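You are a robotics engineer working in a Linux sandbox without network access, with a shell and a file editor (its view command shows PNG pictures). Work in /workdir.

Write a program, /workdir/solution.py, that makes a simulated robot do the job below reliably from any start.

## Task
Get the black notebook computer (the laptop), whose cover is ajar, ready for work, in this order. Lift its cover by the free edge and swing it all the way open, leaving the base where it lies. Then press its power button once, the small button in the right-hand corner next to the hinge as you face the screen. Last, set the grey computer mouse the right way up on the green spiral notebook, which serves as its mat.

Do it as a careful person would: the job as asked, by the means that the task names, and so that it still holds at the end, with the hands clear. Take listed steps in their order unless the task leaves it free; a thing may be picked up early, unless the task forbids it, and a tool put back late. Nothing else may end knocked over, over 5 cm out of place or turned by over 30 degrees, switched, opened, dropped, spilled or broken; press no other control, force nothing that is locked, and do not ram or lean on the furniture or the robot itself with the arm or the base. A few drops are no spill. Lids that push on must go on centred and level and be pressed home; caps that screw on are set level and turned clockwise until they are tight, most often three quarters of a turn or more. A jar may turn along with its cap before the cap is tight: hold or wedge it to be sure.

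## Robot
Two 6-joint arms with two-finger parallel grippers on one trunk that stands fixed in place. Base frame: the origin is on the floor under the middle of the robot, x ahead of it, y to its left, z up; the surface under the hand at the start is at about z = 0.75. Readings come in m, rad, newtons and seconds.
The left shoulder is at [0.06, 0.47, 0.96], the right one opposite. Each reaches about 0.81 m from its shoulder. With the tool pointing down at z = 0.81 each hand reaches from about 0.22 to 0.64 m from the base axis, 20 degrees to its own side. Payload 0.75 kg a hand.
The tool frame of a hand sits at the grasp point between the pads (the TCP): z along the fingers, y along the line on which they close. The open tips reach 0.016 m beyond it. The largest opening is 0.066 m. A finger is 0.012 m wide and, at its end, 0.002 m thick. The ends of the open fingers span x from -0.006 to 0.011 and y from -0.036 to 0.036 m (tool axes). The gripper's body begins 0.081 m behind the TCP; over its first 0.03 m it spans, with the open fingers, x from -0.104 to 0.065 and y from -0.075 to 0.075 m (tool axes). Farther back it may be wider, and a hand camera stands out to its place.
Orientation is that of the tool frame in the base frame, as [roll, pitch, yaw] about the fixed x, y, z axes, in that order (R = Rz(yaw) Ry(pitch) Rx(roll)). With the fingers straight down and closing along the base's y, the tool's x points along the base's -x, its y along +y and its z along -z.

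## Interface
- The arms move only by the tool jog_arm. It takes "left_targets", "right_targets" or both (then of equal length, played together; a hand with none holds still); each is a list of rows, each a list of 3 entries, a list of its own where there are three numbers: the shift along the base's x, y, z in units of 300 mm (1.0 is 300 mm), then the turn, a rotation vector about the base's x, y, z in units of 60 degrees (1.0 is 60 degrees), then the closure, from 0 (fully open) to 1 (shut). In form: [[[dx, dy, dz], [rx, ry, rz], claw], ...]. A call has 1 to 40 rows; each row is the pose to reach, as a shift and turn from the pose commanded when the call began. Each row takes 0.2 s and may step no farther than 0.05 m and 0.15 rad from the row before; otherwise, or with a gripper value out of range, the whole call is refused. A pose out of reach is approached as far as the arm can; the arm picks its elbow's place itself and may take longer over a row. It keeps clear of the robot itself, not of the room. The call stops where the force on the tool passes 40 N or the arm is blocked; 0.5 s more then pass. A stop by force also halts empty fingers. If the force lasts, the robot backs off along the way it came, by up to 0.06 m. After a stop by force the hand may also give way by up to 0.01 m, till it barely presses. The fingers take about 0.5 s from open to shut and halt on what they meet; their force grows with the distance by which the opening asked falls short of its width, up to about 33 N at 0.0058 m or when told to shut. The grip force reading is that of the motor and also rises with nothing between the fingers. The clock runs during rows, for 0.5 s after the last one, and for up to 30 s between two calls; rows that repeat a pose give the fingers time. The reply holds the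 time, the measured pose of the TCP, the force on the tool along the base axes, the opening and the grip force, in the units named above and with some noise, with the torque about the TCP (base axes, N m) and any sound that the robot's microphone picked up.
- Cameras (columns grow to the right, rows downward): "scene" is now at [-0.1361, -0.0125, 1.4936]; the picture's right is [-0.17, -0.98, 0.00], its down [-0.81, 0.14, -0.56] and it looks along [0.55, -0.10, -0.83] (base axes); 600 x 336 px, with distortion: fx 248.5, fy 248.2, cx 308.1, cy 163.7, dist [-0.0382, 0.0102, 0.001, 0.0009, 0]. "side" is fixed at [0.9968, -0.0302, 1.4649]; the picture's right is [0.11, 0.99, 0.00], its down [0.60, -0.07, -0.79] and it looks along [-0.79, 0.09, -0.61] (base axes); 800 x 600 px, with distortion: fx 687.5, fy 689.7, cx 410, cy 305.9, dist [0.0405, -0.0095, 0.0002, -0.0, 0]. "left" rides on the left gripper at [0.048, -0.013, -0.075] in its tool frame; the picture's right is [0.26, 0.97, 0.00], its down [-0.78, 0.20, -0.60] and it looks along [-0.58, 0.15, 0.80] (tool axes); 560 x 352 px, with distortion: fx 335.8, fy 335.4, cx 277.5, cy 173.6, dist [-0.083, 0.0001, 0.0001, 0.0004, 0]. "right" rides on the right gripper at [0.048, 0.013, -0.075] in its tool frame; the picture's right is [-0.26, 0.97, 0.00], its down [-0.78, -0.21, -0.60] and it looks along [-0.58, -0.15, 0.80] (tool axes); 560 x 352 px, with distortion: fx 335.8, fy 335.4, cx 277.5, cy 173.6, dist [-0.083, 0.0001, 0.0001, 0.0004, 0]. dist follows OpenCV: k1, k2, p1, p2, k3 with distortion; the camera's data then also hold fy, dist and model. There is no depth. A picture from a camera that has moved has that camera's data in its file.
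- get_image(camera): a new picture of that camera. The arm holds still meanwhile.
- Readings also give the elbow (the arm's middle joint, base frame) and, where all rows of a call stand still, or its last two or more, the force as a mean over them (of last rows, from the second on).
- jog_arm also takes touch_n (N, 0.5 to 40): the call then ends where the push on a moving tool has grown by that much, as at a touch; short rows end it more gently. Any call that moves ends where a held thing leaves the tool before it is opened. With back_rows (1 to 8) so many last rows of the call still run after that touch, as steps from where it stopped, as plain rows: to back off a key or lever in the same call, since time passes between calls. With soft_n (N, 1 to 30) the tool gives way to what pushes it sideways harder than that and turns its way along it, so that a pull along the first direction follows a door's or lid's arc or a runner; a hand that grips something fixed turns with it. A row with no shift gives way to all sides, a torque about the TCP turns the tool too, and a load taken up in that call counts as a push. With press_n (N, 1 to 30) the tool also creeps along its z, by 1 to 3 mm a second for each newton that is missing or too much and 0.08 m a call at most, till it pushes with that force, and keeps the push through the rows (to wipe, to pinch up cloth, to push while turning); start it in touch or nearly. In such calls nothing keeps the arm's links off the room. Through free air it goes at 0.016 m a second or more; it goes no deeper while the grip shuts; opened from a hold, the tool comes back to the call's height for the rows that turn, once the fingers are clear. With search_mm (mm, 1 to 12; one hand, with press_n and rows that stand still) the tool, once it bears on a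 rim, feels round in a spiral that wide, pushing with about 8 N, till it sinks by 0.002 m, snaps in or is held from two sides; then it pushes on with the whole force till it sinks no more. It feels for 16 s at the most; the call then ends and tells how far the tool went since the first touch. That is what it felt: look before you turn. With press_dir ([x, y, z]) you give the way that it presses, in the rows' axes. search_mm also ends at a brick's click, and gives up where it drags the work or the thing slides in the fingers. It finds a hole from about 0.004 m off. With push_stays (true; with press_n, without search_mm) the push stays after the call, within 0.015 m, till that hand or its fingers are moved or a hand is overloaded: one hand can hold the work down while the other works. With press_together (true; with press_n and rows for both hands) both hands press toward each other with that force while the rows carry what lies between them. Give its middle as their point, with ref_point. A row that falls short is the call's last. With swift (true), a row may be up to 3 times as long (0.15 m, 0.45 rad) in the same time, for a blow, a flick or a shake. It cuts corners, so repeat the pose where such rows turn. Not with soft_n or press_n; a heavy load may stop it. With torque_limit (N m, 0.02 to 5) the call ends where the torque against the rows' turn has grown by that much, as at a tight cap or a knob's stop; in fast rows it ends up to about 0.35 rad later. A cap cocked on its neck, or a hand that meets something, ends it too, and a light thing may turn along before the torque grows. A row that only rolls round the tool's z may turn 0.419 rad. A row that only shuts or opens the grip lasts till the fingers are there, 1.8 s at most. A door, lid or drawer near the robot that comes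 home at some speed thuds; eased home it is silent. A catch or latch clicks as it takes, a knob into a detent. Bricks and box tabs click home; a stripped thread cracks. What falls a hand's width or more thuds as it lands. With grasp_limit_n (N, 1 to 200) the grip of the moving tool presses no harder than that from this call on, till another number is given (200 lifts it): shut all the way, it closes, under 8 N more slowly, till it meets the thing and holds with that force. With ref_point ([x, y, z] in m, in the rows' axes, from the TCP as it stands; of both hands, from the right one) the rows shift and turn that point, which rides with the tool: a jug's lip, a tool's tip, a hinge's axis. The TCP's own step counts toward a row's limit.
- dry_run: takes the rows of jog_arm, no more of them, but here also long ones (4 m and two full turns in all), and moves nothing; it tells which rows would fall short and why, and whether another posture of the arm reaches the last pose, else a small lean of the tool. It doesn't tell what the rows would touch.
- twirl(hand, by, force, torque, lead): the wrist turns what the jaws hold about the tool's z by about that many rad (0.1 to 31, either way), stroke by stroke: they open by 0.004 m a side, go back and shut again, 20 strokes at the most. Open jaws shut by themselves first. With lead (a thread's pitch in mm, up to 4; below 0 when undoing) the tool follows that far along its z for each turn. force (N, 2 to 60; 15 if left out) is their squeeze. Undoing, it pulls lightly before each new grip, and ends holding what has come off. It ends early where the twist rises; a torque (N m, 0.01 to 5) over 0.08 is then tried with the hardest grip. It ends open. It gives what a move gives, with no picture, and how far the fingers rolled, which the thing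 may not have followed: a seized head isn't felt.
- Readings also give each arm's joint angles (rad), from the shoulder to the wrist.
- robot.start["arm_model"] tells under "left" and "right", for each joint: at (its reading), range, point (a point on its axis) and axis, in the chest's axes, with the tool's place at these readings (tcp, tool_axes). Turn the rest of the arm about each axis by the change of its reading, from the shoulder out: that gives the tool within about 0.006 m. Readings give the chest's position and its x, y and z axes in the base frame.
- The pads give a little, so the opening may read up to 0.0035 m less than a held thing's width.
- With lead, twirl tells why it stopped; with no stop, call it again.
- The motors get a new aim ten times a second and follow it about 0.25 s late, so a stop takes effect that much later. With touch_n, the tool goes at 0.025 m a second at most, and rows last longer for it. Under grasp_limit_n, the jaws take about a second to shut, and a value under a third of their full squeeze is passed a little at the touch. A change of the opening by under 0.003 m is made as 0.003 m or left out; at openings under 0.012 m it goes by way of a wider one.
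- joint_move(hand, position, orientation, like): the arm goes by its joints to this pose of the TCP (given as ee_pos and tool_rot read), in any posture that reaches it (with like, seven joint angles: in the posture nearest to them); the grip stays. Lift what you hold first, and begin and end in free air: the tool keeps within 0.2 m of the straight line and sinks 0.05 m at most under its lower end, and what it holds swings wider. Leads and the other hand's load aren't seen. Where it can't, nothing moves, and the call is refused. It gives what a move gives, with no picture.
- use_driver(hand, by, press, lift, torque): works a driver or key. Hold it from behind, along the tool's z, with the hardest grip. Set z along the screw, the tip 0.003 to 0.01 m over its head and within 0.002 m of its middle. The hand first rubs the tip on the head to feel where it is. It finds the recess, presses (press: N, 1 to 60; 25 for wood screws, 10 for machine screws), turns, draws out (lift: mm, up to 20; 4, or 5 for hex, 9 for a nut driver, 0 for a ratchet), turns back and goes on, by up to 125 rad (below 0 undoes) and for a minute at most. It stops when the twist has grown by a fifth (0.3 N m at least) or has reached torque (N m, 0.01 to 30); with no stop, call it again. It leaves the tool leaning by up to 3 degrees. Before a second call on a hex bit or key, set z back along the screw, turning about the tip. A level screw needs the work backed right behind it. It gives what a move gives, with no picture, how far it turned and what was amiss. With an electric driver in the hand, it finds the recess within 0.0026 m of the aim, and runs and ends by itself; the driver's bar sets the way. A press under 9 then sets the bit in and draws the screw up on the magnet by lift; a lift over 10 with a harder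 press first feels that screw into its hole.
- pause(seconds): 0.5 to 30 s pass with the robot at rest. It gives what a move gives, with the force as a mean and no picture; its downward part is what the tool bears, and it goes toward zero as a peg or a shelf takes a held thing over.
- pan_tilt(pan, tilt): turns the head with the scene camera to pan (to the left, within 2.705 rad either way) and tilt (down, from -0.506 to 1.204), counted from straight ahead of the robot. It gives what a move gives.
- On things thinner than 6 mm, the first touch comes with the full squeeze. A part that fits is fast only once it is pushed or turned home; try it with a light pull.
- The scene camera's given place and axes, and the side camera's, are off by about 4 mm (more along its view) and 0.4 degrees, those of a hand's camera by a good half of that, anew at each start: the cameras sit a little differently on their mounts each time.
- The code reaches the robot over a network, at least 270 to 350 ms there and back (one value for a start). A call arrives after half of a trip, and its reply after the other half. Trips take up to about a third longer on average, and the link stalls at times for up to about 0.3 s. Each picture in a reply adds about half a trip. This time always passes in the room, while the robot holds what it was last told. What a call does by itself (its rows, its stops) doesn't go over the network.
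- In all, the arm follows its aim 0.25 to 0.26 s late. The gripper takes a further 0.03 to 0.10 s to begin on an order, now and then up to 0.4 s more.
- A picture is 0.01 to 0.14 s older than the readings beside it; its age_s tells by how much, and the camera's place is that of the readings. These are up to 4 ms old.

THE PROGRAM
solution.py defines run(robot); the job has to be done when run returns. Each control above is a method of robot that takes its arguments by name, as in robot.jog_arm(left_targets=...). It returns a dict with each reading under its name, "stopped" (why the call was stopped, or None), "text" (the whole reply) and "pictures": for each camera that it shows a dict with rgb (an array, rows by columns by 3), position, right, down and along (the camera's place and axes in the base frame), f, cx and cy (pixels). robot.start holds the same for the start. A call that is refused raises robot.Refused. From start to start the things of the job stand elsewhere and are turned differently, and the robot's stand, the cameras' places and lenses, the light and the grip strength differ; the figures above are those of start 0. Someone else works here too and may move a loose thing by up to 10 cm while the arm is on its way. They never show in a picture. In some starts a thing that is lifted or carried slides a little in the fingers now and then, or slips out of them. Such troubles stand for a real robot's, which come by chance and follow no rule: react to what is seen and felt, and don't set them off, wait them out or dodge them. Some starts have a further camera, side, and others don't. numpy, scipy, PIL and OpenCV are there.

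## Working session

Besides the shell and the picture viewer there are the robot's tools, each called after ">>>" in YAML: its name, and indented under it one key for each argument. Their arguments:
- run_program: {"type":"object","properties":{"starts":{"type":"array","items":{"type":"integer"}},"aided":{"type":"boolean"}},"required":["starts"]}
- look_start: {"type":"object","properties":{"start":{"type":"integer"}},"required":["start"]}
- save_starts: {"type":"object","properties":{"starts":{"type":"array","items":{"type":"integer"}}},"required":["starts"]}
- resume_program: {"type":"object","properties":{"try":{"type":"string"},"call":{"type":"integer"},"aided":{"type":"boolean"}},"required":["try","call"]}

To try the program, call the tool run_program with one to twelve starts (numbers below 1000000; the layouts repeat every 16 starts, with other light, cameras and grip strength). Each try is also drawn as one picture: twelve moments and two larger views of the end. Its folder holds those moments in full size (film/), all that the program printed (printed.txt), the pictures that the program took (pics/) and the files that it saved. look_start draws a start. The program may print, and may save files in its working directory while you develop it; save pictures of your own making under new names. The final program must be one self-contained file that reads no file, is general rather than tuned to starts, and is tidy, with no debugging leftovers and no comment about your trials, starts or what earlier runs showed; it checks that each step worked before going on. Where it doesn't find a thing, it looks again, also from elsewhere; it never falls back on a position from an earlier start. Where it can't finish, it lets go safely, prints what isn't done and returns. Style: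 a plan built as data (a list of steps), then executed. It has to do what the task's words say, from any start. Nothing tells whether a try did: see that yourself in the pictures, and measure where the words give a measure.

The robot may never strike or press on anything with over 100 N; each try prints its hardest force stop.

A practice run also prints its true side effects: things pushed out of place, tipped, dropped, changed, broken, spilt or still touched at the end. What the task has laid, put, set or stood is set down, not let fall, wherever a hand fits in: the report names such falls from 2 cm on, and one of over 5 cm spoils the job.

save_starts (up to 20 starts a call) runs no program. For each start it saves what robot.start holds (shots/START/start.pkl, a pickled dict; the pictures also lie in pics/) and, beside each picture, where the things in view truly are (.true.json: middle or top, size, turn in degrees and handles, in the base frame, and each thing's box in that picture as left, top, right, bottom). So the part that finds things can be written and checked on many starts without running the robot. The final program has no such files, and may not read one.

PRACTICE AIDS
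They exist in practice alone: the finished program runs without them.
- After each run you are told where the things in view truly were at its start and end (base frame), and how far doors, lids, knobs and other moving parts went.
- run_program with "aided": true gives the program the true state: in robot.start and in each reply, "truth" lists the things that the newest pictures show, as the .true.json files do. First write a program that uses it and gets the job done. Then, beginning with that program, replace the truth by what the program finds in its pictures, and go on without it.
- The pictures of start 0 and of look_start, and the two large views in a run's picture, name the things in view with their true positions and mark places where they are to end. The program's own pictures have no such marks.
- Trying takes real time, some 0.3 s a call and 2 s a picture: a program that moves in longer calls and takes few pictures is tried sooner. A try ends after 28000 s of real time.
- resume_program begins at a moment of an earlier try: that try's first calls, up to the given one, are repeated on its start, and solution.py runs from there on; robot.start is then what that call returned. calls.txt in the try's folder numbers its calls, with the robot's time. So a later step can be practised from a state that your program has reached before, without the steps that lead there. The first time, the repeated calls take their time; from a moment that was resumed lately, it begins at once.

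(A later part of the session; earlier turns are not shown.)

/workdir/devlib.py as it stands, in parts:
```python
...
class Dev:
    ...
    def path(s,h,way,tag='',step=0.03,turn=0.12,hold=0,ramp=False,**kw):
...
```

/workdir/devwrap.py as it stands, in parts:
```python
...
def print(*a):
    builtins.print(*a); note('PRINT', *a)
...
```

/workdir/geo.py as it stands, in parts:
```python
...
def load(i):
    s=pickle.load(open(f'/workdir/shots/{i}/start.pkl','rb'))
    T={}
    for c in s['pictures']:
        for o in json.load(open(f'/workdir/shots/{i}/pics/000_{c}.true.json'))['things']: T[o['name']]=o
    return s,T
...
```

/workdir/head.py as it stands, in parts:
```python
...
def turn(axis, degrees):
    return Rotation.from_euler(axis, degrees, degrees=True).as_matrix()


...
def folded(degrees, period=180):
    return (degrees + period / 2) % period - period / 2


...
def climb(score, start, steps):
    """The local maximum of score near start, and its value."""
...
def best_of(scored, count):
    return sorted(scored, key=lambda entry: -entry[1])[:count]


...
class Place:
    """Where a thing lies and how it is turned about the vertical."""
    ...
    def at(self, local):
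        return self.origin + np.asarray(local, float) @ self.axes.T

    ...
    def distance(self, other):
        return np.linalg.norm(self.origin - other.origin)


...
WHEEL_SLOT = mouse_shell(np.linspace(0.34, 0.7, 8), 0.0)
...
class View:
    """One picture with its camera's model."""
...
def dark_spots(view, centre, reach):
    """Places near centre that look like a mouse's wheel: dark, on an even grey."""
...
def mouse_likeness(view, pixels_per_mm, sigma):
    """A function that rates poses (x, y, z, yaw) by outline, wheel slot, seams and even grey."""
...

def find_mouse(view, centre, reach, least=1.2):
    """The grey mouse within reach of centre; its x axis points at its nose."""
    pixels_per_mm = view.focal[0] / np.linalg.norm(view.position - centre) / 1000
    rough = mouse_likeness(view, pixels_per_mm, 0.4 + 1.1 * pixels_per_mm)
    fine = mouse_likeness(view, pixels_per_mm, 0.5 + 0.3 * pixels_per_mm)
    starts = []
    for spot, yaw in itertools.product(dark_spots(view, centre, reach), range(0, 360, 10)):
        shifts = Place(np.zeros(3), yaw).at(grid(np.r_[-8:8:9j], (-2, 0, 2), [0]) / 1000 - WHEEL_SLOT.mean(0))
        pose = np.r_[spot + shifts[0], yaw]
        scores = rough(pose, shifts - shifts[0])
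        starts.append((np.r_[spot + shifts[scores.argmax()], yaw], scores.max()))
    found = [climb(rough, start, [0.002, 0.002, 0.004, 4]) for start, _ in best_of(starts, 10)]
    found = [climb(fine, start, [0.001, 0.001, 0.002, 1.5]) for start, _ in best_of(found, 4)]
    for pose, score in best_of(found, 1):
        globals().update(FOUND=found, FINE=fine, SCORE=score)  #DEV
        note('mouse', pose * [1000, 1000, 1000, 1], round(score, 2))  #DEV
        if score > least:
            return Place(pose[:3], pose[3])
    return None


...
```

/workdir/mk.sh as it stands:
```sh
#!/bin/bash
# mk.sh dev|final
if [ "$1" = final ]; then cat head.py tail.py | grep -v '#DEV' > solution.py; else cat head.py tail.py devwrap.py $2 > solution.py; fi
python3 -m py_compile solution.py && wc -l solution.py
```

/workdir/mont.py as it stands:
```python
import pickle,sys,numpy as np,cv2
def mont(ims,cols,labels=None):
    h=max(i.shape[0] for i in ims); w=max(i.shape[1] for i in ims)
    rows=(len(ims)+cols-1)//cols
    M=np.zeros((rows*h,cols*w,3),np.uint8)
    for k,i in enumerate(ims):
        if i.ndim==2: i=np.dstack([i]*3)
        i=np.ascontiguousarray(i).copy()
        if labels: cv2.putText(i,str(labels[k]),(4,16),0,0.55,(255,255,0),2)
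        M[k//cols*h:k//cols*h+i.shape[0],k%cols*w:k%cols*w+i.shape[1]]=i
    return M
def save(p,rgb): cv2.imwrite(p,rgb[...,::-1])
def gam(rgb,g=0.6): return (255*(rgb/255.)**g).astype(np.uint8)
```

View /workdir/tmp/a.png

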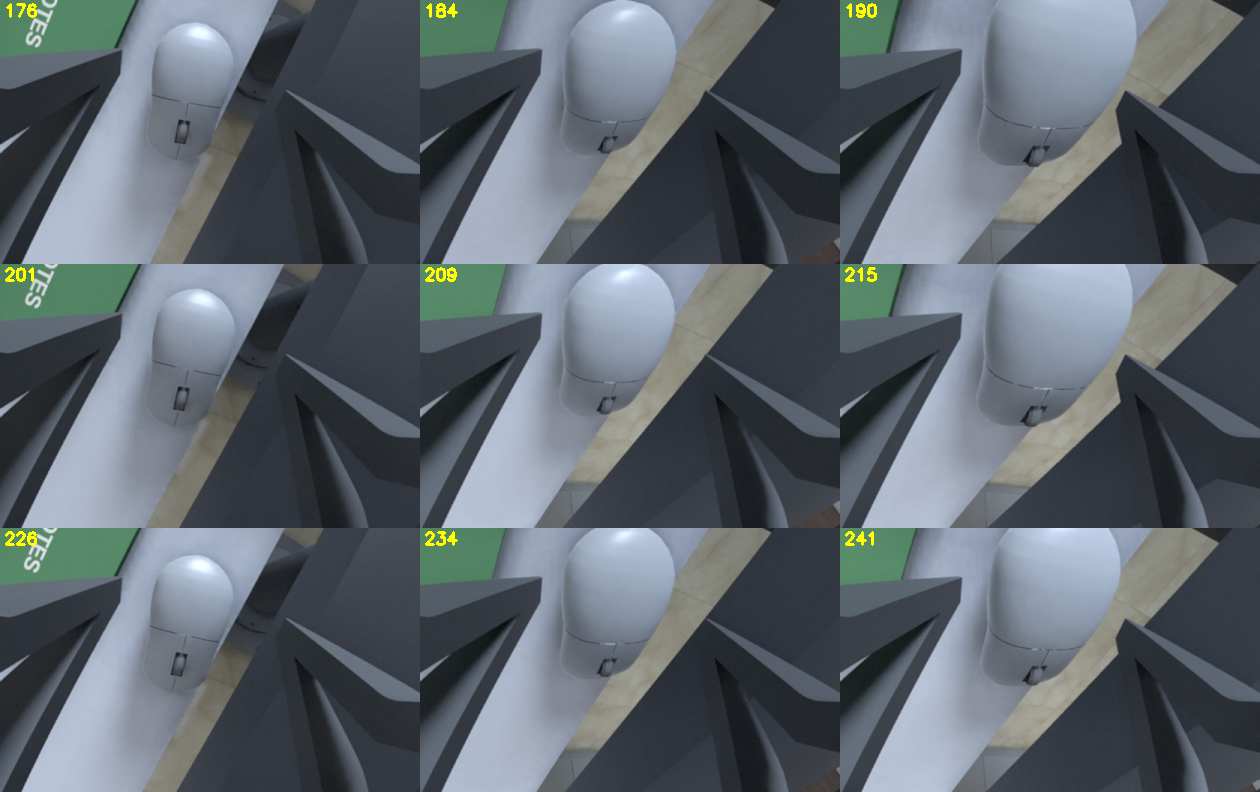

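```bash
cd /workdir && cat > t40.py <<'E'
import head,json,cv2,numpy as np
from head import *
def V(d,i):
    p=json.load(open(f'runs/{d}/pics/{i}_left.json')); p['rgb']=cv2.imread(f'runs/{d}/pics/{i}_left.png')[...,::-1]; return View(p)
last=Place(np.array([0.236,0.2,0.75]),104)
for i in (176,184,190,201,209,215,226,234,241):
    v=V('054_start407004',i)
    spots=dark_spots(v,last.origin,0.12)
    head.SCORE=0
    m=find_mouse(v,last.origin,0.12)
    w=last.at(WHEEL_SLOT.mean(0))
    print(i,len(spots),'nearest spot to wheel (mm)',np.round(np.linalg.norm(spots[:,:2]-w[:2],axis=1).min()*1000) if len(spots) else None, None if m is None else (np.round(m.origin*1000),round(m.yaw,1)),round(head.SCORE,2))
    if m is not None: last=m
E
python3 t40.py; grep -n "def best_of" -A6 head.py; grep -n "def climb" -A10 head.py; grep -n "def find_laptop" -A25 head.py; grep -n "find_mouse" tail.py
```

```text
176 3 nearest spot to wheel (mm) 7.0 (array([242., 196., 748.]), np.float64(102.5)) 1.92
184 5 nearest spot to wheel (mm) 12.0 None 1.04
190 4 nearest spot to wheel (mm) 12.0 None 0.83
201 3 nearest spot to wheel (mm) 4.0 (array([242., 196., 748.]), np.float64(102.4)) 1.84
209 5 nearest spot to wheel (mm) 14.0 (array([240., 198., 744.]), np.float64(104.6)) 1.23
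215 5 nearest spot to wheel (mm) 17.0 None 0.65
226 3 nearest spot to wheel (mm) 2.0 (array([242., 196., 748.]), np.float64(102.5)) 1.93
234 5 nearest spot to wheel (mm) 12.0 None 0.88
241 5 nearest spot to wheel (mm) 12.0 None 0.58
96:def best_of(scored, count):
97-    return sorted(scored, key=lambda entry: -entry[1])[:count]
98-
99-
100-class ArmModel:
101-    """An arm's chain of joints."""
102-
87:def climb(score, start, steps):
88-    """The local maximum of score near start, and its value."""
89-    steps = np.asarray(steps, float)
90-    simplex = np.vstack([np.zeros(len(steps)), np.eye(len(steps))])
91-    best = minimize(lambda v: -score(start + v * steps), simplex[0], method="Nelder-Mead",
92-                    options=dict(initial_simplex=simplex, xatol=0.02, fatol=np.inf))
93-    return start + best.x * steps, -best.fun
94-
95-
96-def best_of(scored, count):
97-    return sorted(scored, key=lambda entry: -entry[1])[:count]
280:def find_laptop(view, last=None):
281-    """Fit base and cover to the black outline on the white table; the last sighting settles a close call."""
282-    red, _, blue = np.moveaxis(view.rgb / view.white(), 2, 0)
283-    light = ramp(red, 0.18, 0.75) * ramp(blue - red, 0.4, 0.2)  # the lit screen counts as dark
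284-
285-    def fit(sigma, zoom):
286-        weights = cv2.Laplacian(blur(light, sigma), cv2.CV_32F) * sigma - 0.04 * np.float32(light)
287-        total = view.coverage(cv2.fillPoly(weights, [np.int32(view.project(OWN_PLATE))], 0), zoom)
288-        return lambda v: total(Laptop(*v).solids()) * (1 - 0.08 * novelty(v))
289-
290-    def novelty(v):
291-        return ramp(np.linalg.norm(v[:2] - last.origin[:2]), 0, 0.01 if v[3] < 60 else 0.03) if last else 0.0
292-
293-    rough, fine = fit(2.5, 1), fit(0.9, 6)
294-    found = []
295-    for angle in (20, 50, 75, 100):
296-        start = max(grid(np.arange(0.38, 0.67, 0.02), np.arange(-0.3, 0.21, 0.02), [0], [angle]), key=rough)
297-        start = climb(rough, start, [0.01, 0.01, 4, 8])[0]
298-        found.append(climb(fine, start, [0.003, 0.003, 1, 2]))
299-    # Seen edge on, a steeper cover looks much like a farther hinge.
300-    trials = best_of(found, 1)[0][0] + grid(np.arange(-0.06, 0.03, 0.005), [0], [0], np.arange(-6, 12, 0.5))
301-    best, score = climb(fine, max(trials, key=fine), [0.002, 0.002, 0.7, 1.5])
302-    note('laptop', best * [1000, 1000, 1, 1], round(score / view.focal[0], 3))  #DEV
303-    return Laptop(*best) if score > 0.15 * view.focal[0] else None
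304-
305-
404:    near, far = (find_mouse(view, notebook.origin - 0.15 * X, reach, least=0.8) for reach in (0.25, 0.45))
410:            mouse = find_mouse(rig.left.look(calibrate=True), place.origin, 0.15)
429:    mouse = find_mouse(view, last.origin, 0.12)
431:        mouse = find_mouse(view, last.origin, 0.045, least=0.4)
510:    mouse = find_mouse(rig.scene(), notebook.origin, 0.08)
```

```bash
cd /workdir && cat > t41.py <<'E'
import head,json,cv2,numpy as np
from head import *
def V(d,i):
    p=json.load(open(f'runs/{d}/pics/{i}_left.json')); p['rgb']=cv2.imread(f'runs/{d}/pics/{i}_left.png')[...,::-1]; return View(p)
last=Place(np.array([0.236,0.2,0.75]),104)
f=lambda p,s:(np.round(p*[1000,1000,1000,1],1).tolist(),round(float(s),2))
head.DBG=1
for i in (176,184,190,201,209,215,226,234,241):
    v=V('054_start407004',i)
    m=find_mouse(v,last.origin,0.045,least=0.0)
    a=best_of(head.FOUND,1)[0]
    ppm = v.focal[0] / np.linalg.norm(v.position - last.origin) / 1000
    rough = mouse_likeness(v, ppm, 0.4 + 1.1 * ppm); fine = mouse_likeness(v, ppm, 0.5 + 0.3 * ppm)
    r=climb(rough,np.r_[last.origin,last.yaw],[0.002, 0.002, 0.004, 4])
    b=climb(fine,r[0],[0.001, 0.001, 0.002, 1.5])
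    fine(b[0])
    print(i,f(*a),'seeded',f(*r),f(*b),head.TERMS)
    best=max(a,b,key=lambda e:e[1])[0]; last=Place(best[:3],best[3])
E
python3 t41.py
```

```text
Traceback (most recent call last):
  File "/workdir/t41.py", line 10, in <module>
    m=find_mouse(v,last.origin,0.045,least=0.0)
  File "/workdir/head.py", line 443, in find_mouse
    scores = rough(pose, shifts - shifts[0])
  File "/workdir/head.py", line 428, in likeness
    globals()['TERMS'] = np.round([outline, slot, seams, flaws, body.mean()], 2) if globals().get('DBG') else 0  #DEV
                         ~~~~~~~~^^^^^^^^^^^^^^^^^^^^^^^^^^^^^^^^^^^^^^^^^^^^^^^
ValueError: setting an array element with a sequence. The requested array has an inhomogeneous shape after 1 dimensions. The detected shape was (5,) + inhomogeneous part.
```

```bash
cd /workdir && sed -i 's/^head.DBG=1//; s/^    fine(b\[0\])/    head.DBG=1; fine(b[0]); head.DBG=0/' t41.py && python3 t41.py
```

```text
176 ([242.4, 195.8, 747.9, 102.5], 1.92) seeded ([240.9, 200.3, 761.8, 100.8], 0.8) ([241.3, 198.1, 758.5, 100.8], 0.64) [0.39 0.25 0.09 0.59 0.3 ]
184 ([239.7, 199.0, 743.2, 104.3], 1.24) seeded ([237.6, 201.0, 741.2, 102.2], 1.73) ([238.4, 200.3, 743.5, 100.7], 1.13) [0.47 0.32 0.26 0.47 0.31]
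190 ([234.1, 244.8, 751.2, 290.3], 0.55) seeded ([239.4, 197.2, 746.4, 103.4], 1.24) ([240.0, 197.0, 746.5, 104.8], 0.85) [0.25 0.31 0.45 0.5  0.27]
201 ([242.5, 196.0, 748.2, 102.5], 1.84) seeded ([242.6, 196.2, 748.3, 103.1], 2.01) ([242.5, 196.0, 748.2, 102.4], 1.84) [0.45 0.59 0.69 0.59 0.27]
209 ([240.6, 198.0, 744.3, 104.9], 1.23) seeded ([239.9, 198.5, 744.0, 103.4], 1.66) ([240.1, 198.6, 743.6, 104.6], 1.22) [0.39 0.36 0.48 0.48 0.3 ]
215 ([234.5, 243.6, 753.2, 289.1], 0.65) seeded ([238.5, 198.7, 744.7, 103.3], 1.16) ([238.1, 199.3, 745.3, 101.5], 0.79) [0.3  0.28 0.31 0.47 0.27]
226 ([242.5, 195.9, 747.8, 102.5], 1.93) seeded ([242.6, 196.0, 748.5, 103.0], 2.05) ([242.5, 195.9, 747.8, 102.5], 1.93) [0.47 0.6  0.72 0.58 0.26]
234 ([243.5, 194.0, 749.6, 104.7], 0.87) seeded ([241.3, 197.0, 746.2, 104.3], 1.37) ([240.4, 198.3, 743.9, 104.5], 1.04) [0.38 0.35 0.35 0.51 0.3 ]
241 ([241.2, 239.3, 759.1, 287.8], 0.57) seeded ([240.3, 197.7, 745.5, 105.1], 1.47) ([240.2, 197.3, 745.7, 105.0], 0.96) [0.26 0.31 0.54 0.5  0.27]
```

```bash
cd /workdir && python3 - <<'E'
s=open('head.py').read()
s=s.replace('''def find_mouse(view, centre, reach, least=1.2):
    """The grey mouse within reach of centre; its x axis points at its nose."""
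''','''def find_mouse(view, centre, reach, least=1.2, last=None):
    """The grey mouse within reach of centre, or by its last sighting; its x axis points at its nose."""
''')
s=s.replace('''    starts = []
    for spot, yaw in itertools.product(dark_spots''','''    starts = [(np.r_[last.origin, last.yaw], np.inf)] if last else []
    for spot, yaw in itertools.product(dark_spots''')
open('head.py','w').write(s)
E
diff head_v8.py head.py; nproc
cat > t42.py <<'E'
# close views of the mouse in the unaided runs: unseeded vs seeded faint match, and false seeds
import head,json,cv2,glob,os,numpy as np
from head import *
from multiprocessing import Pool
def V(f):
    p=json.load(open(f[:-3]+'json')); p['rgb']=cv2.imread(f)[...,::-1]; return View(p)
def agree(m,last): return m is not None and m.distance(last)<=0.012 and abs(folded(m.yaw-last.yaw,360))<=8
def job(d):
    cv2.setNumThreads(1); rng=np.random.default_rng(1)
    fs=[f for f in sorted(glob.glob(d+'/pics/*_left.png')) if int(os.path.basename(f)[:3])>100]
    if len(fs)<3: return d,[],[]
    v=V(fs[0]); c=v.position+v.axes[:,2]*(0.77-v.position[2])/v.axes[2,2]
    last=find_mouse(v,c,0.15); out=[];bad=[]
    if last is None: return d,[],[]
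    for f in fs[1:3]:
        v=V(f); head.SCORE=0
        m=find_mouse(v,last.origin,0.12); s0=head.SCORE
        n=find_mouse(v,last.origin,0.045,0,last); s1=head.SCORE
        out.append((round(float(s0),2),round(float(s1),2),'' if agree(n,last) else 'X'))
        for r in (0.02,0.035,0.06,0.09):
            for k in range(2):
                w=Place(last.origin+turn('z',rng.uniform(0,360))@X*r,last.yaw+rng.uniform(-10,10)); head.SCORE=0
                n2=find_mouse(v,w.origin,0.045,0,w)
                if agree(n2,w): bad.append((r,round(float(head.SCORE),2)))
        last=m or n or last
    return d,out,bad
if __name__=='__main__':
    ds=[d for n in ('046','052','053','054') for d in sorted(glob.glob(f'runs/{n}_*'))]
    with Pool(os.cpu_count()) as p:
        for d,o,b in p.imap(job,ds): print(d[14:],*o,'false:',b)
E
OMP_NUM_THREADS=1 OPENBLAS_NUM_THREADS=1 timeout 560 python3 t42.py 2>&1 | tail -40
```

```text
434,435c434,435
< def find_mouse(view, centre, reach, least=1.2):
<     """The grey mouse within reach of centre; its x axis points at its nose."""
---
> def find_mouse(view, centre, reach, least=1.2, last=None):
>     """The grey mouse within reach of centre, or by its last sighting; its x axis points at its nose."""
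439c439
<     starts = []
---
>     starts = [(np.r_[last.origin, last.yaw], np.inf)] if last else []
2
```

```bash
cd /workdir && pkill -f t42.py; sed -i 's/for k in range(2):/for k in range(1):/' t42.py && (OMP_NUM_THREADS=1 OPENBLAS_NUM_THREADS=1 timeout 1500 python3 -u t42.py > tmp/t42.txt 2>&1 &) ; sleep 420; cat tmp/t42.txt
```

```text
1016 (1.85, 1.85, 'X') (2.12, 2.12, '') false: []
1017 (1.08, 1.08, '') (1.06, 1.06, '') false: []
1018 (1.88, 1.88, '') (1.42, 1.5, '') false: []
1019 false: []
1022 (2.53, 2.53, '') (2.49, 2.49, '') false: []
1023 (1.76, 1.76, '') (1.53, 1.53, '') false: []
1024 (2.01, 2.01, 'X') (1.76, 1.76, '') false: []
1025 (1.98, 1.98, '') (1.61, 1.61, '') false: []
1026 (1.99, 1.99, '') (1.77, 1.77, '') false: []
1027 (2.25, 2.25, '') (1.64, 1.64, '') false: []
1028 (2.17, 2.17, '') (1.99, 1.99, '') false: []
1029 (1.77, 1.77, '') (1.38, 1.38, '') false: [(0.035, 0.26)]
1030 (2.14, 2.14, '') (1.77, 1.77, '') false: []
1031 (1.92, 1.92, '') (1.68, 1.68, '') false: []
1032 (1.76, 0.67, 'X') (1.94, 1.94, '') false: []
1033 (1.29, 1.29, '') (1.23, 1.23, '') false: []
1034 (1.88, 1.88, '') (1.54, 1.55, '') false: []
1035 (2.03, 2.03, '') (1.79, 1.79, '') false: []
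1036 (1.72, 0.59, 'X') (1.97, 1.97, '') false: []
1037 (1.61, 1.61, '') (1.1, 0.88, '') false: []
1038 (2.03, 2.03, '') (2.15, 2.15, '') false: []
1039 (1.71, 1.71, '') (1.59, 1.59, '') false: []
190339 (1.84, 1.84, 'X') (1.71, 1.85, '') false: []
275460 (2.02, 2.02, '') (1.92, 1.84, '') false: []
333341 (1.65, 1.65, '') (1.09, 1.11, '') false: [(0.09, 0.7)]
407004 (1.04, 1.24, '') (0.54, 0.86, '') false: []
48212 (1.96, 1.96, '') (1.94, 1.94, '') false: []
512833 (2.08, 2.08, '') (1.78, 1.78, '') false: []
```

```bash
cd /workdir && pkill -f t42.py; python3 - <<'E'
s=open('tail.py').read()
a="mouse = find_mouse(view, last.origin, 0.045, least=0.4)"
assert a in s
s=s.replace(a,"mouse = find_mouse(view, last.origin, 0.045, least=0.5, last=last)")
open('tail.py','w').write(s)
E
./mk.sh final && awk 'length>120' solution.py; diff solution_final_v8.py solution.py; python3 -c "print([s%16 for s in (407004,60012,141421,223606,316220,577215)])"
```

```text
1017 solution.py
427,428c427,428
< def find_mouse(view, centre, reach, least=1.2):
<     """The grey mouse within reach of centre; its x axis points at its nose."""
---
> def find_mouse(view, centre, reach, least=1.2, last=None):
>     """The grey mouse within reach of centre, or by its last sighting; its x axis points at its nose."""
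432c432
<     starts = []
---
>     starts = [(np.r_[last.origin, last.yaw], np.inf)] if last else []
903c903
<         mouse = find_mouse(view, last.origin, 0.045, least=0.4)
---
>         mouse = find_mouse(view, last.origin, 0.045, least=0.5, last=last)
[12, 12, 13, 6, 12, 15]
```

>>> run_program:
  starts: [407004,60012,141421,223606,316220,577215]

```text
start 407004: the program ran to its end; ended at 363 s after 233 calls; force stops 0; side effects: none; picture: runs/055_start407004/film.png
truly, at the start (base frame, m): laptop lid middle [0.332, -0.13, 0.812], turned to 19.8 degrees (shut 0.0, open 105.0); computer mouse middle [0.236, 0.2, 0.769], turned 14.0 degrees; notebook middle [0.409, 0.181, 0.756], turned 89.0 degrees; laptop middle [0.325, -0.13, 0.76], turned 90.0 degrees
truly, at the end (base frame, m): laptop lid middle [0.473, -0.132, 0.887], turned to 105.0 degrees (shut 0.0, open 105.0); laptop power button middle [0.421, -0.291, 0.766], slid to -0.0 (shut 0.0, open 0.002); computer mouse middle [0.411, 0.181, 0.782], turned 16.0 degrees; notebook middle [0.41, 0.181, 0.756], turned 89.0 degrees; Menu key middle [0.478, 0.466, 0.772], slid to -0.0 (shut 0.0, open 0.004); right Ctrl key middle [0.477, 0.443, 0.772], slid to -0.0 (shut 0.0, open 0.004); Fn key middle [0.479, 0.49, 0.772], slid to -0.0 (shut 0.0, open 0.004); Left key middle [0.477, 0.417, 0.772], slid to -0.0 (shut 0.0, open 0.004); right Alt key middle [0.479, 0.513, 0.772], slid to -0.0 (shut 0.0, open 0.004); Down key middle [0.476, 0.398, 0.772], slid to -0.0 (shut 0.0, open 0.004); right Shift key middle [0.496, 0.456, 0.772], slid to -0.0 (shut 0.0, open 0.004); Right key middle [0.476, 0.38, 0.772], slid to -0.0 (shut 0.0, open 0.004); Up key middle [0.495,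 0.398, 0.772], slid to -0.0 (shut 0.0, open 0.004); number pad 0 key middle [0.475, 0.347, 0.772], slid to -0.0 (shut 0.0, open 0.004); Space key middle [0.481, 0.583, 0.772], slid to -0.0 (shut 0.0, open 0.004); Enter key middle [0.515, 0.451, 0.772], slid to -0.0 (shut 0.0, open 0.004)
truly, parts that move: laptop lid turns from 0 (shut) to 105 (open) degrees: 19.8 at the start, 19.5 to 105 on the way, 105 at the end; Menu key slides from 0 (shut) to 4 (open) mm: -0 at the start, -0 to -0 on the way, -0 at the end; right Ctrl key slides from 0 (shut) to 4 (open) mm: -0 at the start, -0 to -0 on the way, -0 at the end; Fn key slides from 0 (shut) to 4 (open) mm: -0 at the start, -0 to -0 on the way, -0 at the end; Left key slides from 0 (shut) to 4 (open) mm: -0 at the start, -0 to -0 on the way, -0 at the end; right Alt key slides from 0 (shut) to 4 (open) mm: -0 at the start, -0 to -0 on the way, -0 at the end; Down key slides from 0 (shut) to 4 (open) mm: -0 at the start, -0 to -0 on the way, -0 at the end; Right key slides from 0 (shut) to 4 (open) mm: -0 at the start, -0 to -0 on the way, -0 at the end
All steps are done.

start 60012: the program ran to its end; ended at 445 s after 281 calls; force stops 0; side effects: none; picture: runs/055_start60012/film.png
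truly, at the start (base frame, m): laptop lid middle [0.332, -0.13, 0.813], turned to 19.9 degrees (shut 0.0, open 105.0); computer mouse middle [0.236, 0.2, 0.769], turned 14.0 degrees; notebook middle [0.409, 0.181, 0.756], turned 89.0 degrees; laptop middle [0.325, -0.13, 0.76], turned 90.0 degrees
truly, at the end (base frame, m): laptop lid middle [0.474, -0.127, 0.887], turned to 105.0 degrees (shut 0.0, open 105.0); laptop power button middle [0.423, -0.286, 0.766], slid to -0.0 (shut 0.0, open 0.002); computer mouse middle [0.413, 0.177, 0.782], turned -3.0 degrees; notebook middle [0.409, 0.181, 0.756], turned 89.0 degrees; Menu key middle [0.478, 0.466, 0.772], slid to -0.0 (shut 0.0, open 0.004); right Ctrl key middle [0.477, 0.443, 0.772], slid to -0.0 (shut 0.0, open 0.004); Fn key middle [0.479, 0.49, 0.772], slid to -0.0 (shut 0.0, open 0.004); Left key middle [0.477, 0.417, 0.772], slid to -0.0 (shut 0.0, open 0.004); right Alt key middle [0.479, 0.513, 0.772], slid to -0.0 (shut 0.0, open 0.004); Down key middle [0.476, 0.398, 0.772], slid to -0.0 (shut 0.0, open 0.004); right Shift key middle [0.496, 0.456, 0.772], slid to -0.0 (shut 0.0, open 0.004); Right key middle [0.476, 0.38, 0.772], slid to -0.0 (shut 0.0, open 0.004); slash key middle [0.497, 0.491, 0.772], slid to -0.0 (shut 0.0, open 0.004); dot key middle [0.498, 0.51, 0.772], slid to -0.0 (shut 0.0, open 0.004); comma key middle [0.498, 0.529, 0.772], slid to -0.0 (shut 0.0, open 0.004); Up key middle [0.495, 0.398, 0.772], slid to -0.0 (shut 0.0, open 0.004)
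truly, parts that move: laptop lid turns from 0 (shut) to 105 (open) degrees: 19.9 at the start, 19.6 to 105 on the way, 105 at the end; Menu key slides from 0 (shut) to 4 (open) mm: -0 at the start, -0 to -0 on the way, -0 at the end; right Ctrl key slides from 0 (shut) to 4 (open) mm: -0 at the start, -0 to -0 on the way, -0 at the end; Fn key slides from 0 (shut) to 4 (open) mm: -0 at the start, -0 to -0 on the way, -0 at the end; Left key slides from 0 (shut) to 4 (open) mm: -0 at the start, -0 to -0 on the way, -0 at the end; right Alt key slides from 0 (shut) to 4 (open) mm: -0 at the start, -0 to -0 on the way, -0 at the end; Down key slides from 0 (shut) to 4 (open) mm: -0 at the start, -0 to -0 on the way, -0 at the end; right Shift key slides from 0 (shut) to 4 (open) mm: -0 at the start, -0 to -0 on the way, -0 at the end
Trying to set the mouse on the notebook: stopped in row 1 (left hand): the held thing left the tool; the commanded pose is now the measured one.
All steps are done.

start 141421: the program ran to its end; ended at 374 s after 226 calls; force stops 0; side effects: none; picture: runs/055_start141421/film.png
truly, at the start (base frame, m): laptop lid middle [0.332, -0.13, 0.813], turned to 19.9 degrees (shut 0.0, open 105.0); computer mouse middle [0.245, 0.15, 0.769], turned 0.0 degrees; notebook middle [0.41, 0.169, 0.756], turned 98.0 degrees; laptop middle [0.325, -0.13, 0.76], turned 90.0 degrees
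truly, at the end (base frame, m): laptop lid middle [0.475, -0.128, 0.887], turned to 105.0 degrees (shut 0.0, open 105.0); laptop power button middle [0.424, -0.287, 0.766], slid to -0.0 (shut 0.0, open 0.002); computer mouse middle [0.408, 0.172, 0.782], turned 1.0 degrees; notebook middle [0.41, 0.169, 0.756], turned 98.0 degrees; Menu key middle [0.478, 0.466, 0.772], slid to -0.0 (shut 0.0, open 0.004); right Ctrl key middle [0.477, 0.443, 0.772], slid to -0.0 (shut 0.0, open 0.004); Fn key middle [0.479, 0.49, 0.772], slid to -0.0 (shut 0.0, open 0.004); Left key middle [0.477, 0.417, 0.772], slid to -0.0 (shut 0.0, open 0.004); right Alt key middle [0.479, 0.513, 0.772], slid to -0.0 (shut 0.0, open 0.004); Down key middle [0.476, 0.398, 0.772], slid to -0.0 (shut 0.0, open 0.004); Right key middle [0.476, 0.38, 0.772], slid to -0.0 (shut 0.0, open 0.004); right Shift key middle [0.496, 0.456, 0.772], slid to -0.0 (shut 0.0, open 0.004); slash key middle [0.497, 0.491, 0.772], slid to -0.0 (shut 0.0, open 0.004); dot key middle [0.498, 0.51, 0.772], slid to -0.0 (shut 0.0, open 0.004); Up key middle [0.495, 0.398, 0.772], slid to -0.0 (shut 0.0, open 0.004); comma key middle [0.498, 0.529, 0.772], slid to -0.0 (shut 0.0, open 0.004)
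truly, parts that move: laptop lid turns from 0 (shut) to 105 (open) degrees: 19.9 at the start, 19.7 to 105 on the way, 105 at the end; Menu key slides from 0 (shut) to 4 (open) mm: -0 at the start, -0 to -0 on the way, -0 at the end; right Ctrl key slides from 0 (shut) to 4 (open) mm: -0 at the start, -0 to -0 on the way, -0 at the end; Fn key slides from 0 (shut) to 4 (open) mm: -0 at the start, -0 to -0 on the way, -0 at the end; Left key slides from 0 (shut) to 4 (open) mm: -0 at the start, -0 to -0 on the way, -0 at the end; right Alt key slides from 0 (shut) to 4 (open) mm: -0 at the start, -0 to -0 on the way, -0 at the end; Down key slides from 0 (shut) to 4 (open) mm: -0 at the start, -0 to -0 on the way, -0 at the end; Right key slides from 0 (shut) to 4 (open) mm: -0 at the start, -0 to -0 on the way, -0 at the end
All steps are done.

start 223606: the program ran to its end; ended at 354 s after 223 calls; force stops 0; side effects: none; picture: runs/055_start223606/film.png
truly, at the start (base frame, m): laptop lid middle [0.382, -0.08, 0.813], turned to 19.9 degrees (shut 0.0, open 105.0); computer mouse middle [0.279, 0.207, 0.769], turned 0.0 degrees; notebook middle [0.445, 0.22, 0.756], turned -90.0 degrees; laptop middle [0.375, -0.08, 0.76], turned 90.0 degrees
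truly, at the end (base frame, m): laptop lid middle [0.524, -0.08, 0.887], turned to 105.0 degrees (shut 0.0, open 105.0); laptop power button middle [0.474, -0.239, 0.766], slid to -0.0 (shut 0.0, open 0.002); computer mouse middle [0.446, 0.214, 0.782], turned 2.0 degrees; notebook middle [0.445, 0.22, 0.756], turned -90.0 degrees; Left key middle [0.527, 0.467, 0.772], slid to -0.0 (shut 0.0, open 0.004); Down key middle [0.526, 0.448, 0.772], slid to -0.0 (shut 0.0, open 0.004); right Ctrl key middle [0.527, 0.493, 0.772], slid to -0.0 (shut 0.0, open 0.004); Right key middle [0.526, 0.43, 0.772], slid to -0.0 (shut 0.0, open 0.004); Menu key middle [0.528, 0.516, 0.772], slid to -0.0 (shut 0.0, open 0.004); number pad 0 key middle [0.525, 0.397, 0.772], slid to -0.0 (shut 0.0, open 0.004); Fn key middle [0.529, 0.54, 0.772], slid to -0.0 (shut 0.0, open 0.004); number pad dot key middle [0.524, 0.369, 0.772], slid to -0.0 (shut 0.0, open 0.004); right Alt key middle [0.529, 0.563, 0.772], slid to -0.0 (shut 0.0, open 0.004); right Shift key middle [0.546, 0.506, 0.772], slid to -0.0 (shut 0.0, open 0.004); number pad Enter key middle [0.533, 0.35, 0.772], slid to -0.0 (shut 0.0, open 0.004); Enter key middle [0.565, 0.501, 0.772], slid to -0.0 (shut 0.0, open 0.004)
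truly, parts that move: laptop lid turns from 0 (shut) to 105 (open) degrees: 19.9 at the start, 19.7 to 105 on the way, 105 at the end; Left key slides from 0 (shut) to 4 (open) mm: -0 at the start, -0 to -0 on the way, -0 at the end; Down key slides from 0 (shut) to 4 (open) mm: -0 at the start, -0 to -0 on the way, -0 at the end; right Ctrl key slides from 0 (shut) to 4 (open) mm: -0 at the start, -0 to -0 on the way, -0 at the end; Right key slides from 0 (shut) to 4 (open) mm: -0 at the start, -0 to -0 on the way, -0 at the end; Menu key slides from 0 (shut) to 4 (open) mm: -0 at the start, -0 to -0 on the way, -0 at the end; number pad 0 key slides from 0 (shut) to 4 (open) mm: -0 at the start, -0 to -0 on the way, -0 at the end; Fn key slides from 0 (shut) to 4 (open) mm: -0 at the start, -0 to -0 on the way, -0 at the end
All steps are done.

start 316220: the program ran to its end; ended at 360 s after 233 calls; force stops 0; side effects: none; picture: runs/055_start316220/film.png
truly, at the start (base frame, m): laptop lid middle [0.332, -0.13, 0.813], turned to 19.9 degrees (shut 0.0, open 105.0); computer mouse middle [0.236, 0.2, 0.769], turned 14.0 degrees; notebook middle [0.409, 0.181, 0.756], turned 89.0 degrees; laptop middle [0.325, -0.13, 0.76], turned 90.0 degrees
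truly, at the end (base frame, m): laptop lid middle [0.473, -0.128, 0.887], turned to 105.0 degrees (shut 0.0, open 105.0); laptop power button middle [0.425, -0.288, 0.766], slid to -0.0 (shut 0.0, open 0.002); computer mouse middle [0.411, 0.185, 0.782], turned 17.0 degrees; notebook middle [0.409, 0.181, 0.756], turned 89.0 degrees; Menu key middle [0.478, 0.466, 0.772], slid to -0.0 (shut 0.0, open 0.004); right Ctrl key middle [0.477, 0.443, 0.772], slid to -0.0 (shut 0.0, open 0.004); Left key middle [0.477, 0.417, 0.772], slid to -0.0 (shut 0.0, open 0.004); right Alt key middle [0.479, 0.513, 0.772], slid to -0.0 (shut 0.0, open 0.004); Down key middle [0.476, 0.398, 0.772], slid to -0.0 (shut 0.0, open 0.004); Right key middle [0.476, 0.38, 0.772], slid to -0.0 (shut 0.0, open 0.004); right Shift key middle [0.497, 0.456, 0.772], slid to -0.0 (shut 0.0, open 0.004); Up key middle [0.495, 0.398, 0.772], slid to -0.0 (shut 0.0, open 0.004); number pad 0 key middle [0.475, 0.347, 0.772], slid to -0.0 (shut 0.0, open 0.004); Space key middle [0.481, 0.583, 0.772], slid to -0.0 (shut 0.0, open 0.004); Enter key middle [0.515, 0.451, 0.772], slid to -0.0 (shut 0.0, open 0.004); number pad 1 key middle [0.494, 0.356, 0.772], slid to -0.0 (shut 0.0, open 0.004)
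truly, parts that move: laptop lid turns from 0 (shut) to 105 (open) degrees: 19.9 at the start, 19.8 to 105 on the way, 105 at the end; Menu key slides from 0 (shut) to 4 (open) mm: -0 at the start, -0 to -0 on the way, -0 at the end; right Ctrl key slides from 0 (shut) to 4 (open) mm: -0 at the start, -0 to -0 on the way, -0 at the end; Left key slides from 0 (shut) to 4 (open) mm: -0 at the start, -0 to -0 on the way, -0 at the end; Down key slides from 0 (shut) to 4 (open) mm: -0 at the start, -0 to -0 on the way, -0 at the end; right Shift key slides from 0 (shut) to 4 (open) mm: -0 at the start, -0 to -0 on the way, -0 at the end; Right key slides from 0 (shut) to 4 (open) mm: -0 at the start, -0 to -0 on the way, -0 at the end; Up key slides from 0 (shut) to 4 (open) mm: -0 at the start, -0 to -0 on the way, -0 at the end
All steps are done.

start 577215: the program ran to its end; ended at 352 s after 223 calls; force stops 0; side effects: none; picture: runs/055_start577215/film.png
truly, at the start (base frame, m): laptop lid middle [0.382, -0.03, 0.813], turned to 19.9 degrees (shut 0.0, open 105.0); computer mouse middle [0.287, 0.228, 0.769], turned 1.0 degrees; notebook middle [0.445, 0.27, 0.756], turned -90.0 degrees; laptop middle [0.375, -0.03, 0.76], turned 90.0 degrees
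truly, at the end (base frame, m): laptop lid middle [0.523, -0.03, 0.887], turned to 105.0 degrees (shut 0.0, open 105.0); laptop power button middle [0.471, -0.189, 0.766], slid to -0.0 (shut 0.0, open 0.002); computer mouse middle [0.452, 0.265, 0.782], turned 4.0 degrees; notebook middle [0.444, 0.27, 0.756], turned -90.0 degrees; number pad 0 key middle [0.525, 0.447, 0.772], slid to -0.0 (shut 0.0, open 0.004); Right key middle [0.526, 0.48, 0.772], slid to -0.0 (shut 0.0, open 0.004); Down key middle [0.526, 0.498, 0.772], slid to -0.0 (shut 0.0, open 0.004); number pad dot key middle [0.524, 0.419, 0.772], slid to -0.0 (shut 0.0, open 0.004); Left key middle [0.527, 0.517, 0.772], slid to -0.0 (shut 0.0, open 0.004); right Ctrl key middle [0.528, 0.543, 0.772], slid to -0.0 (shut 0.0, open 0.004); number pad Enter key middle [0.533, 0.4, 0.772], slid to -0.0 (shut 0.0, open 0.004); number pad 1 key middle [0.544, 0.456, 0.772], slid to -0.0 (shut 0.0, open 0.004); number pad 2 key middle [0.543, 0.437, 0.772], slid to -0.0 (shut 0.0, open 0.004); Up key middle [0.545, 0.498, 0.772], slid to -0.0 (shut 0.0, open 0.004); number pad 3 key middle [0.543, 0.418, 0.772], slid to -0.0 (shut 0.0, open 0.004); Menu key middle [0.528, 0.566, 0.772], slid to -0.0 (shut 0.0, open 0.004)
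truly, parts that move: laptop lid turns from 0 (shut) to 105 (open) degrees: 19.9 at the start, 19.7 to 105 on the way, 105 at the end; number pad 0 key slides from 0 (shut) to 4 (open) mm: -0 at the start, -0 to -0 on the way, -0 at the end; Right key slides from 0 (shut) to 4 (open) mm: -0 at the start, -0 to -0 on the way, -0 at the end; Down key slides from 0 (shut) to 4 (open) mm: -0 at the start, -0 to -0 on the way, -0 at the end; number pad dot key slides from 0 (shut) to 4 (open) mm: -0 at the start, -0 to -0 on the way, -0 at the end; Left key slides from 0 (shut) to 4 (open) mm: -0 at the start, -0 to -0 on the way, -0 at the end; right Ctrl key slides from 0 (shut) to 4 (open) mm: -0 at the start, -0 to -0 on the way, -0 at the end; number pad Enter key slides from 0 (shut) to 4 (open) mm: -0 at the start, -0 to -0 on the way, -0 at the end
All steps are done.
```

```bash
cd /workdir && cp head.py head_v9.py; cp tail.py tail_v9.py; cp solution.py solution_final_v9.py; python3 - <<'E'
from mont import *
import cv2,glob,os
ims=[];lab=[]
for f in sorted(glob.glob('runs/055_start60012/pics/*.png')):
    b=os.path.basename(f)
    if int(b[:3])>165 and ('left' in b or 'scene' in b):
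        im=cv2.imread(f)[...,::-1]
        ims.append(cv2.resize(gam(im,0.7),(300,180),interpolation=cv2.INTER_AREA));lab.append(b[:-4])
save('tmp/b.png',mont(ims,4,lab)); print(lab)
E
```

```text
['166_scene', '167_scene', '168_scene', '169_scene', '172_left', '179_left', '185_left', '237_scene', '238_scene', '239_scene', '240_scene', '243_left', '246_left', '250_left', '279_scene', '310_scene', '311_scene', '312_scene']
```

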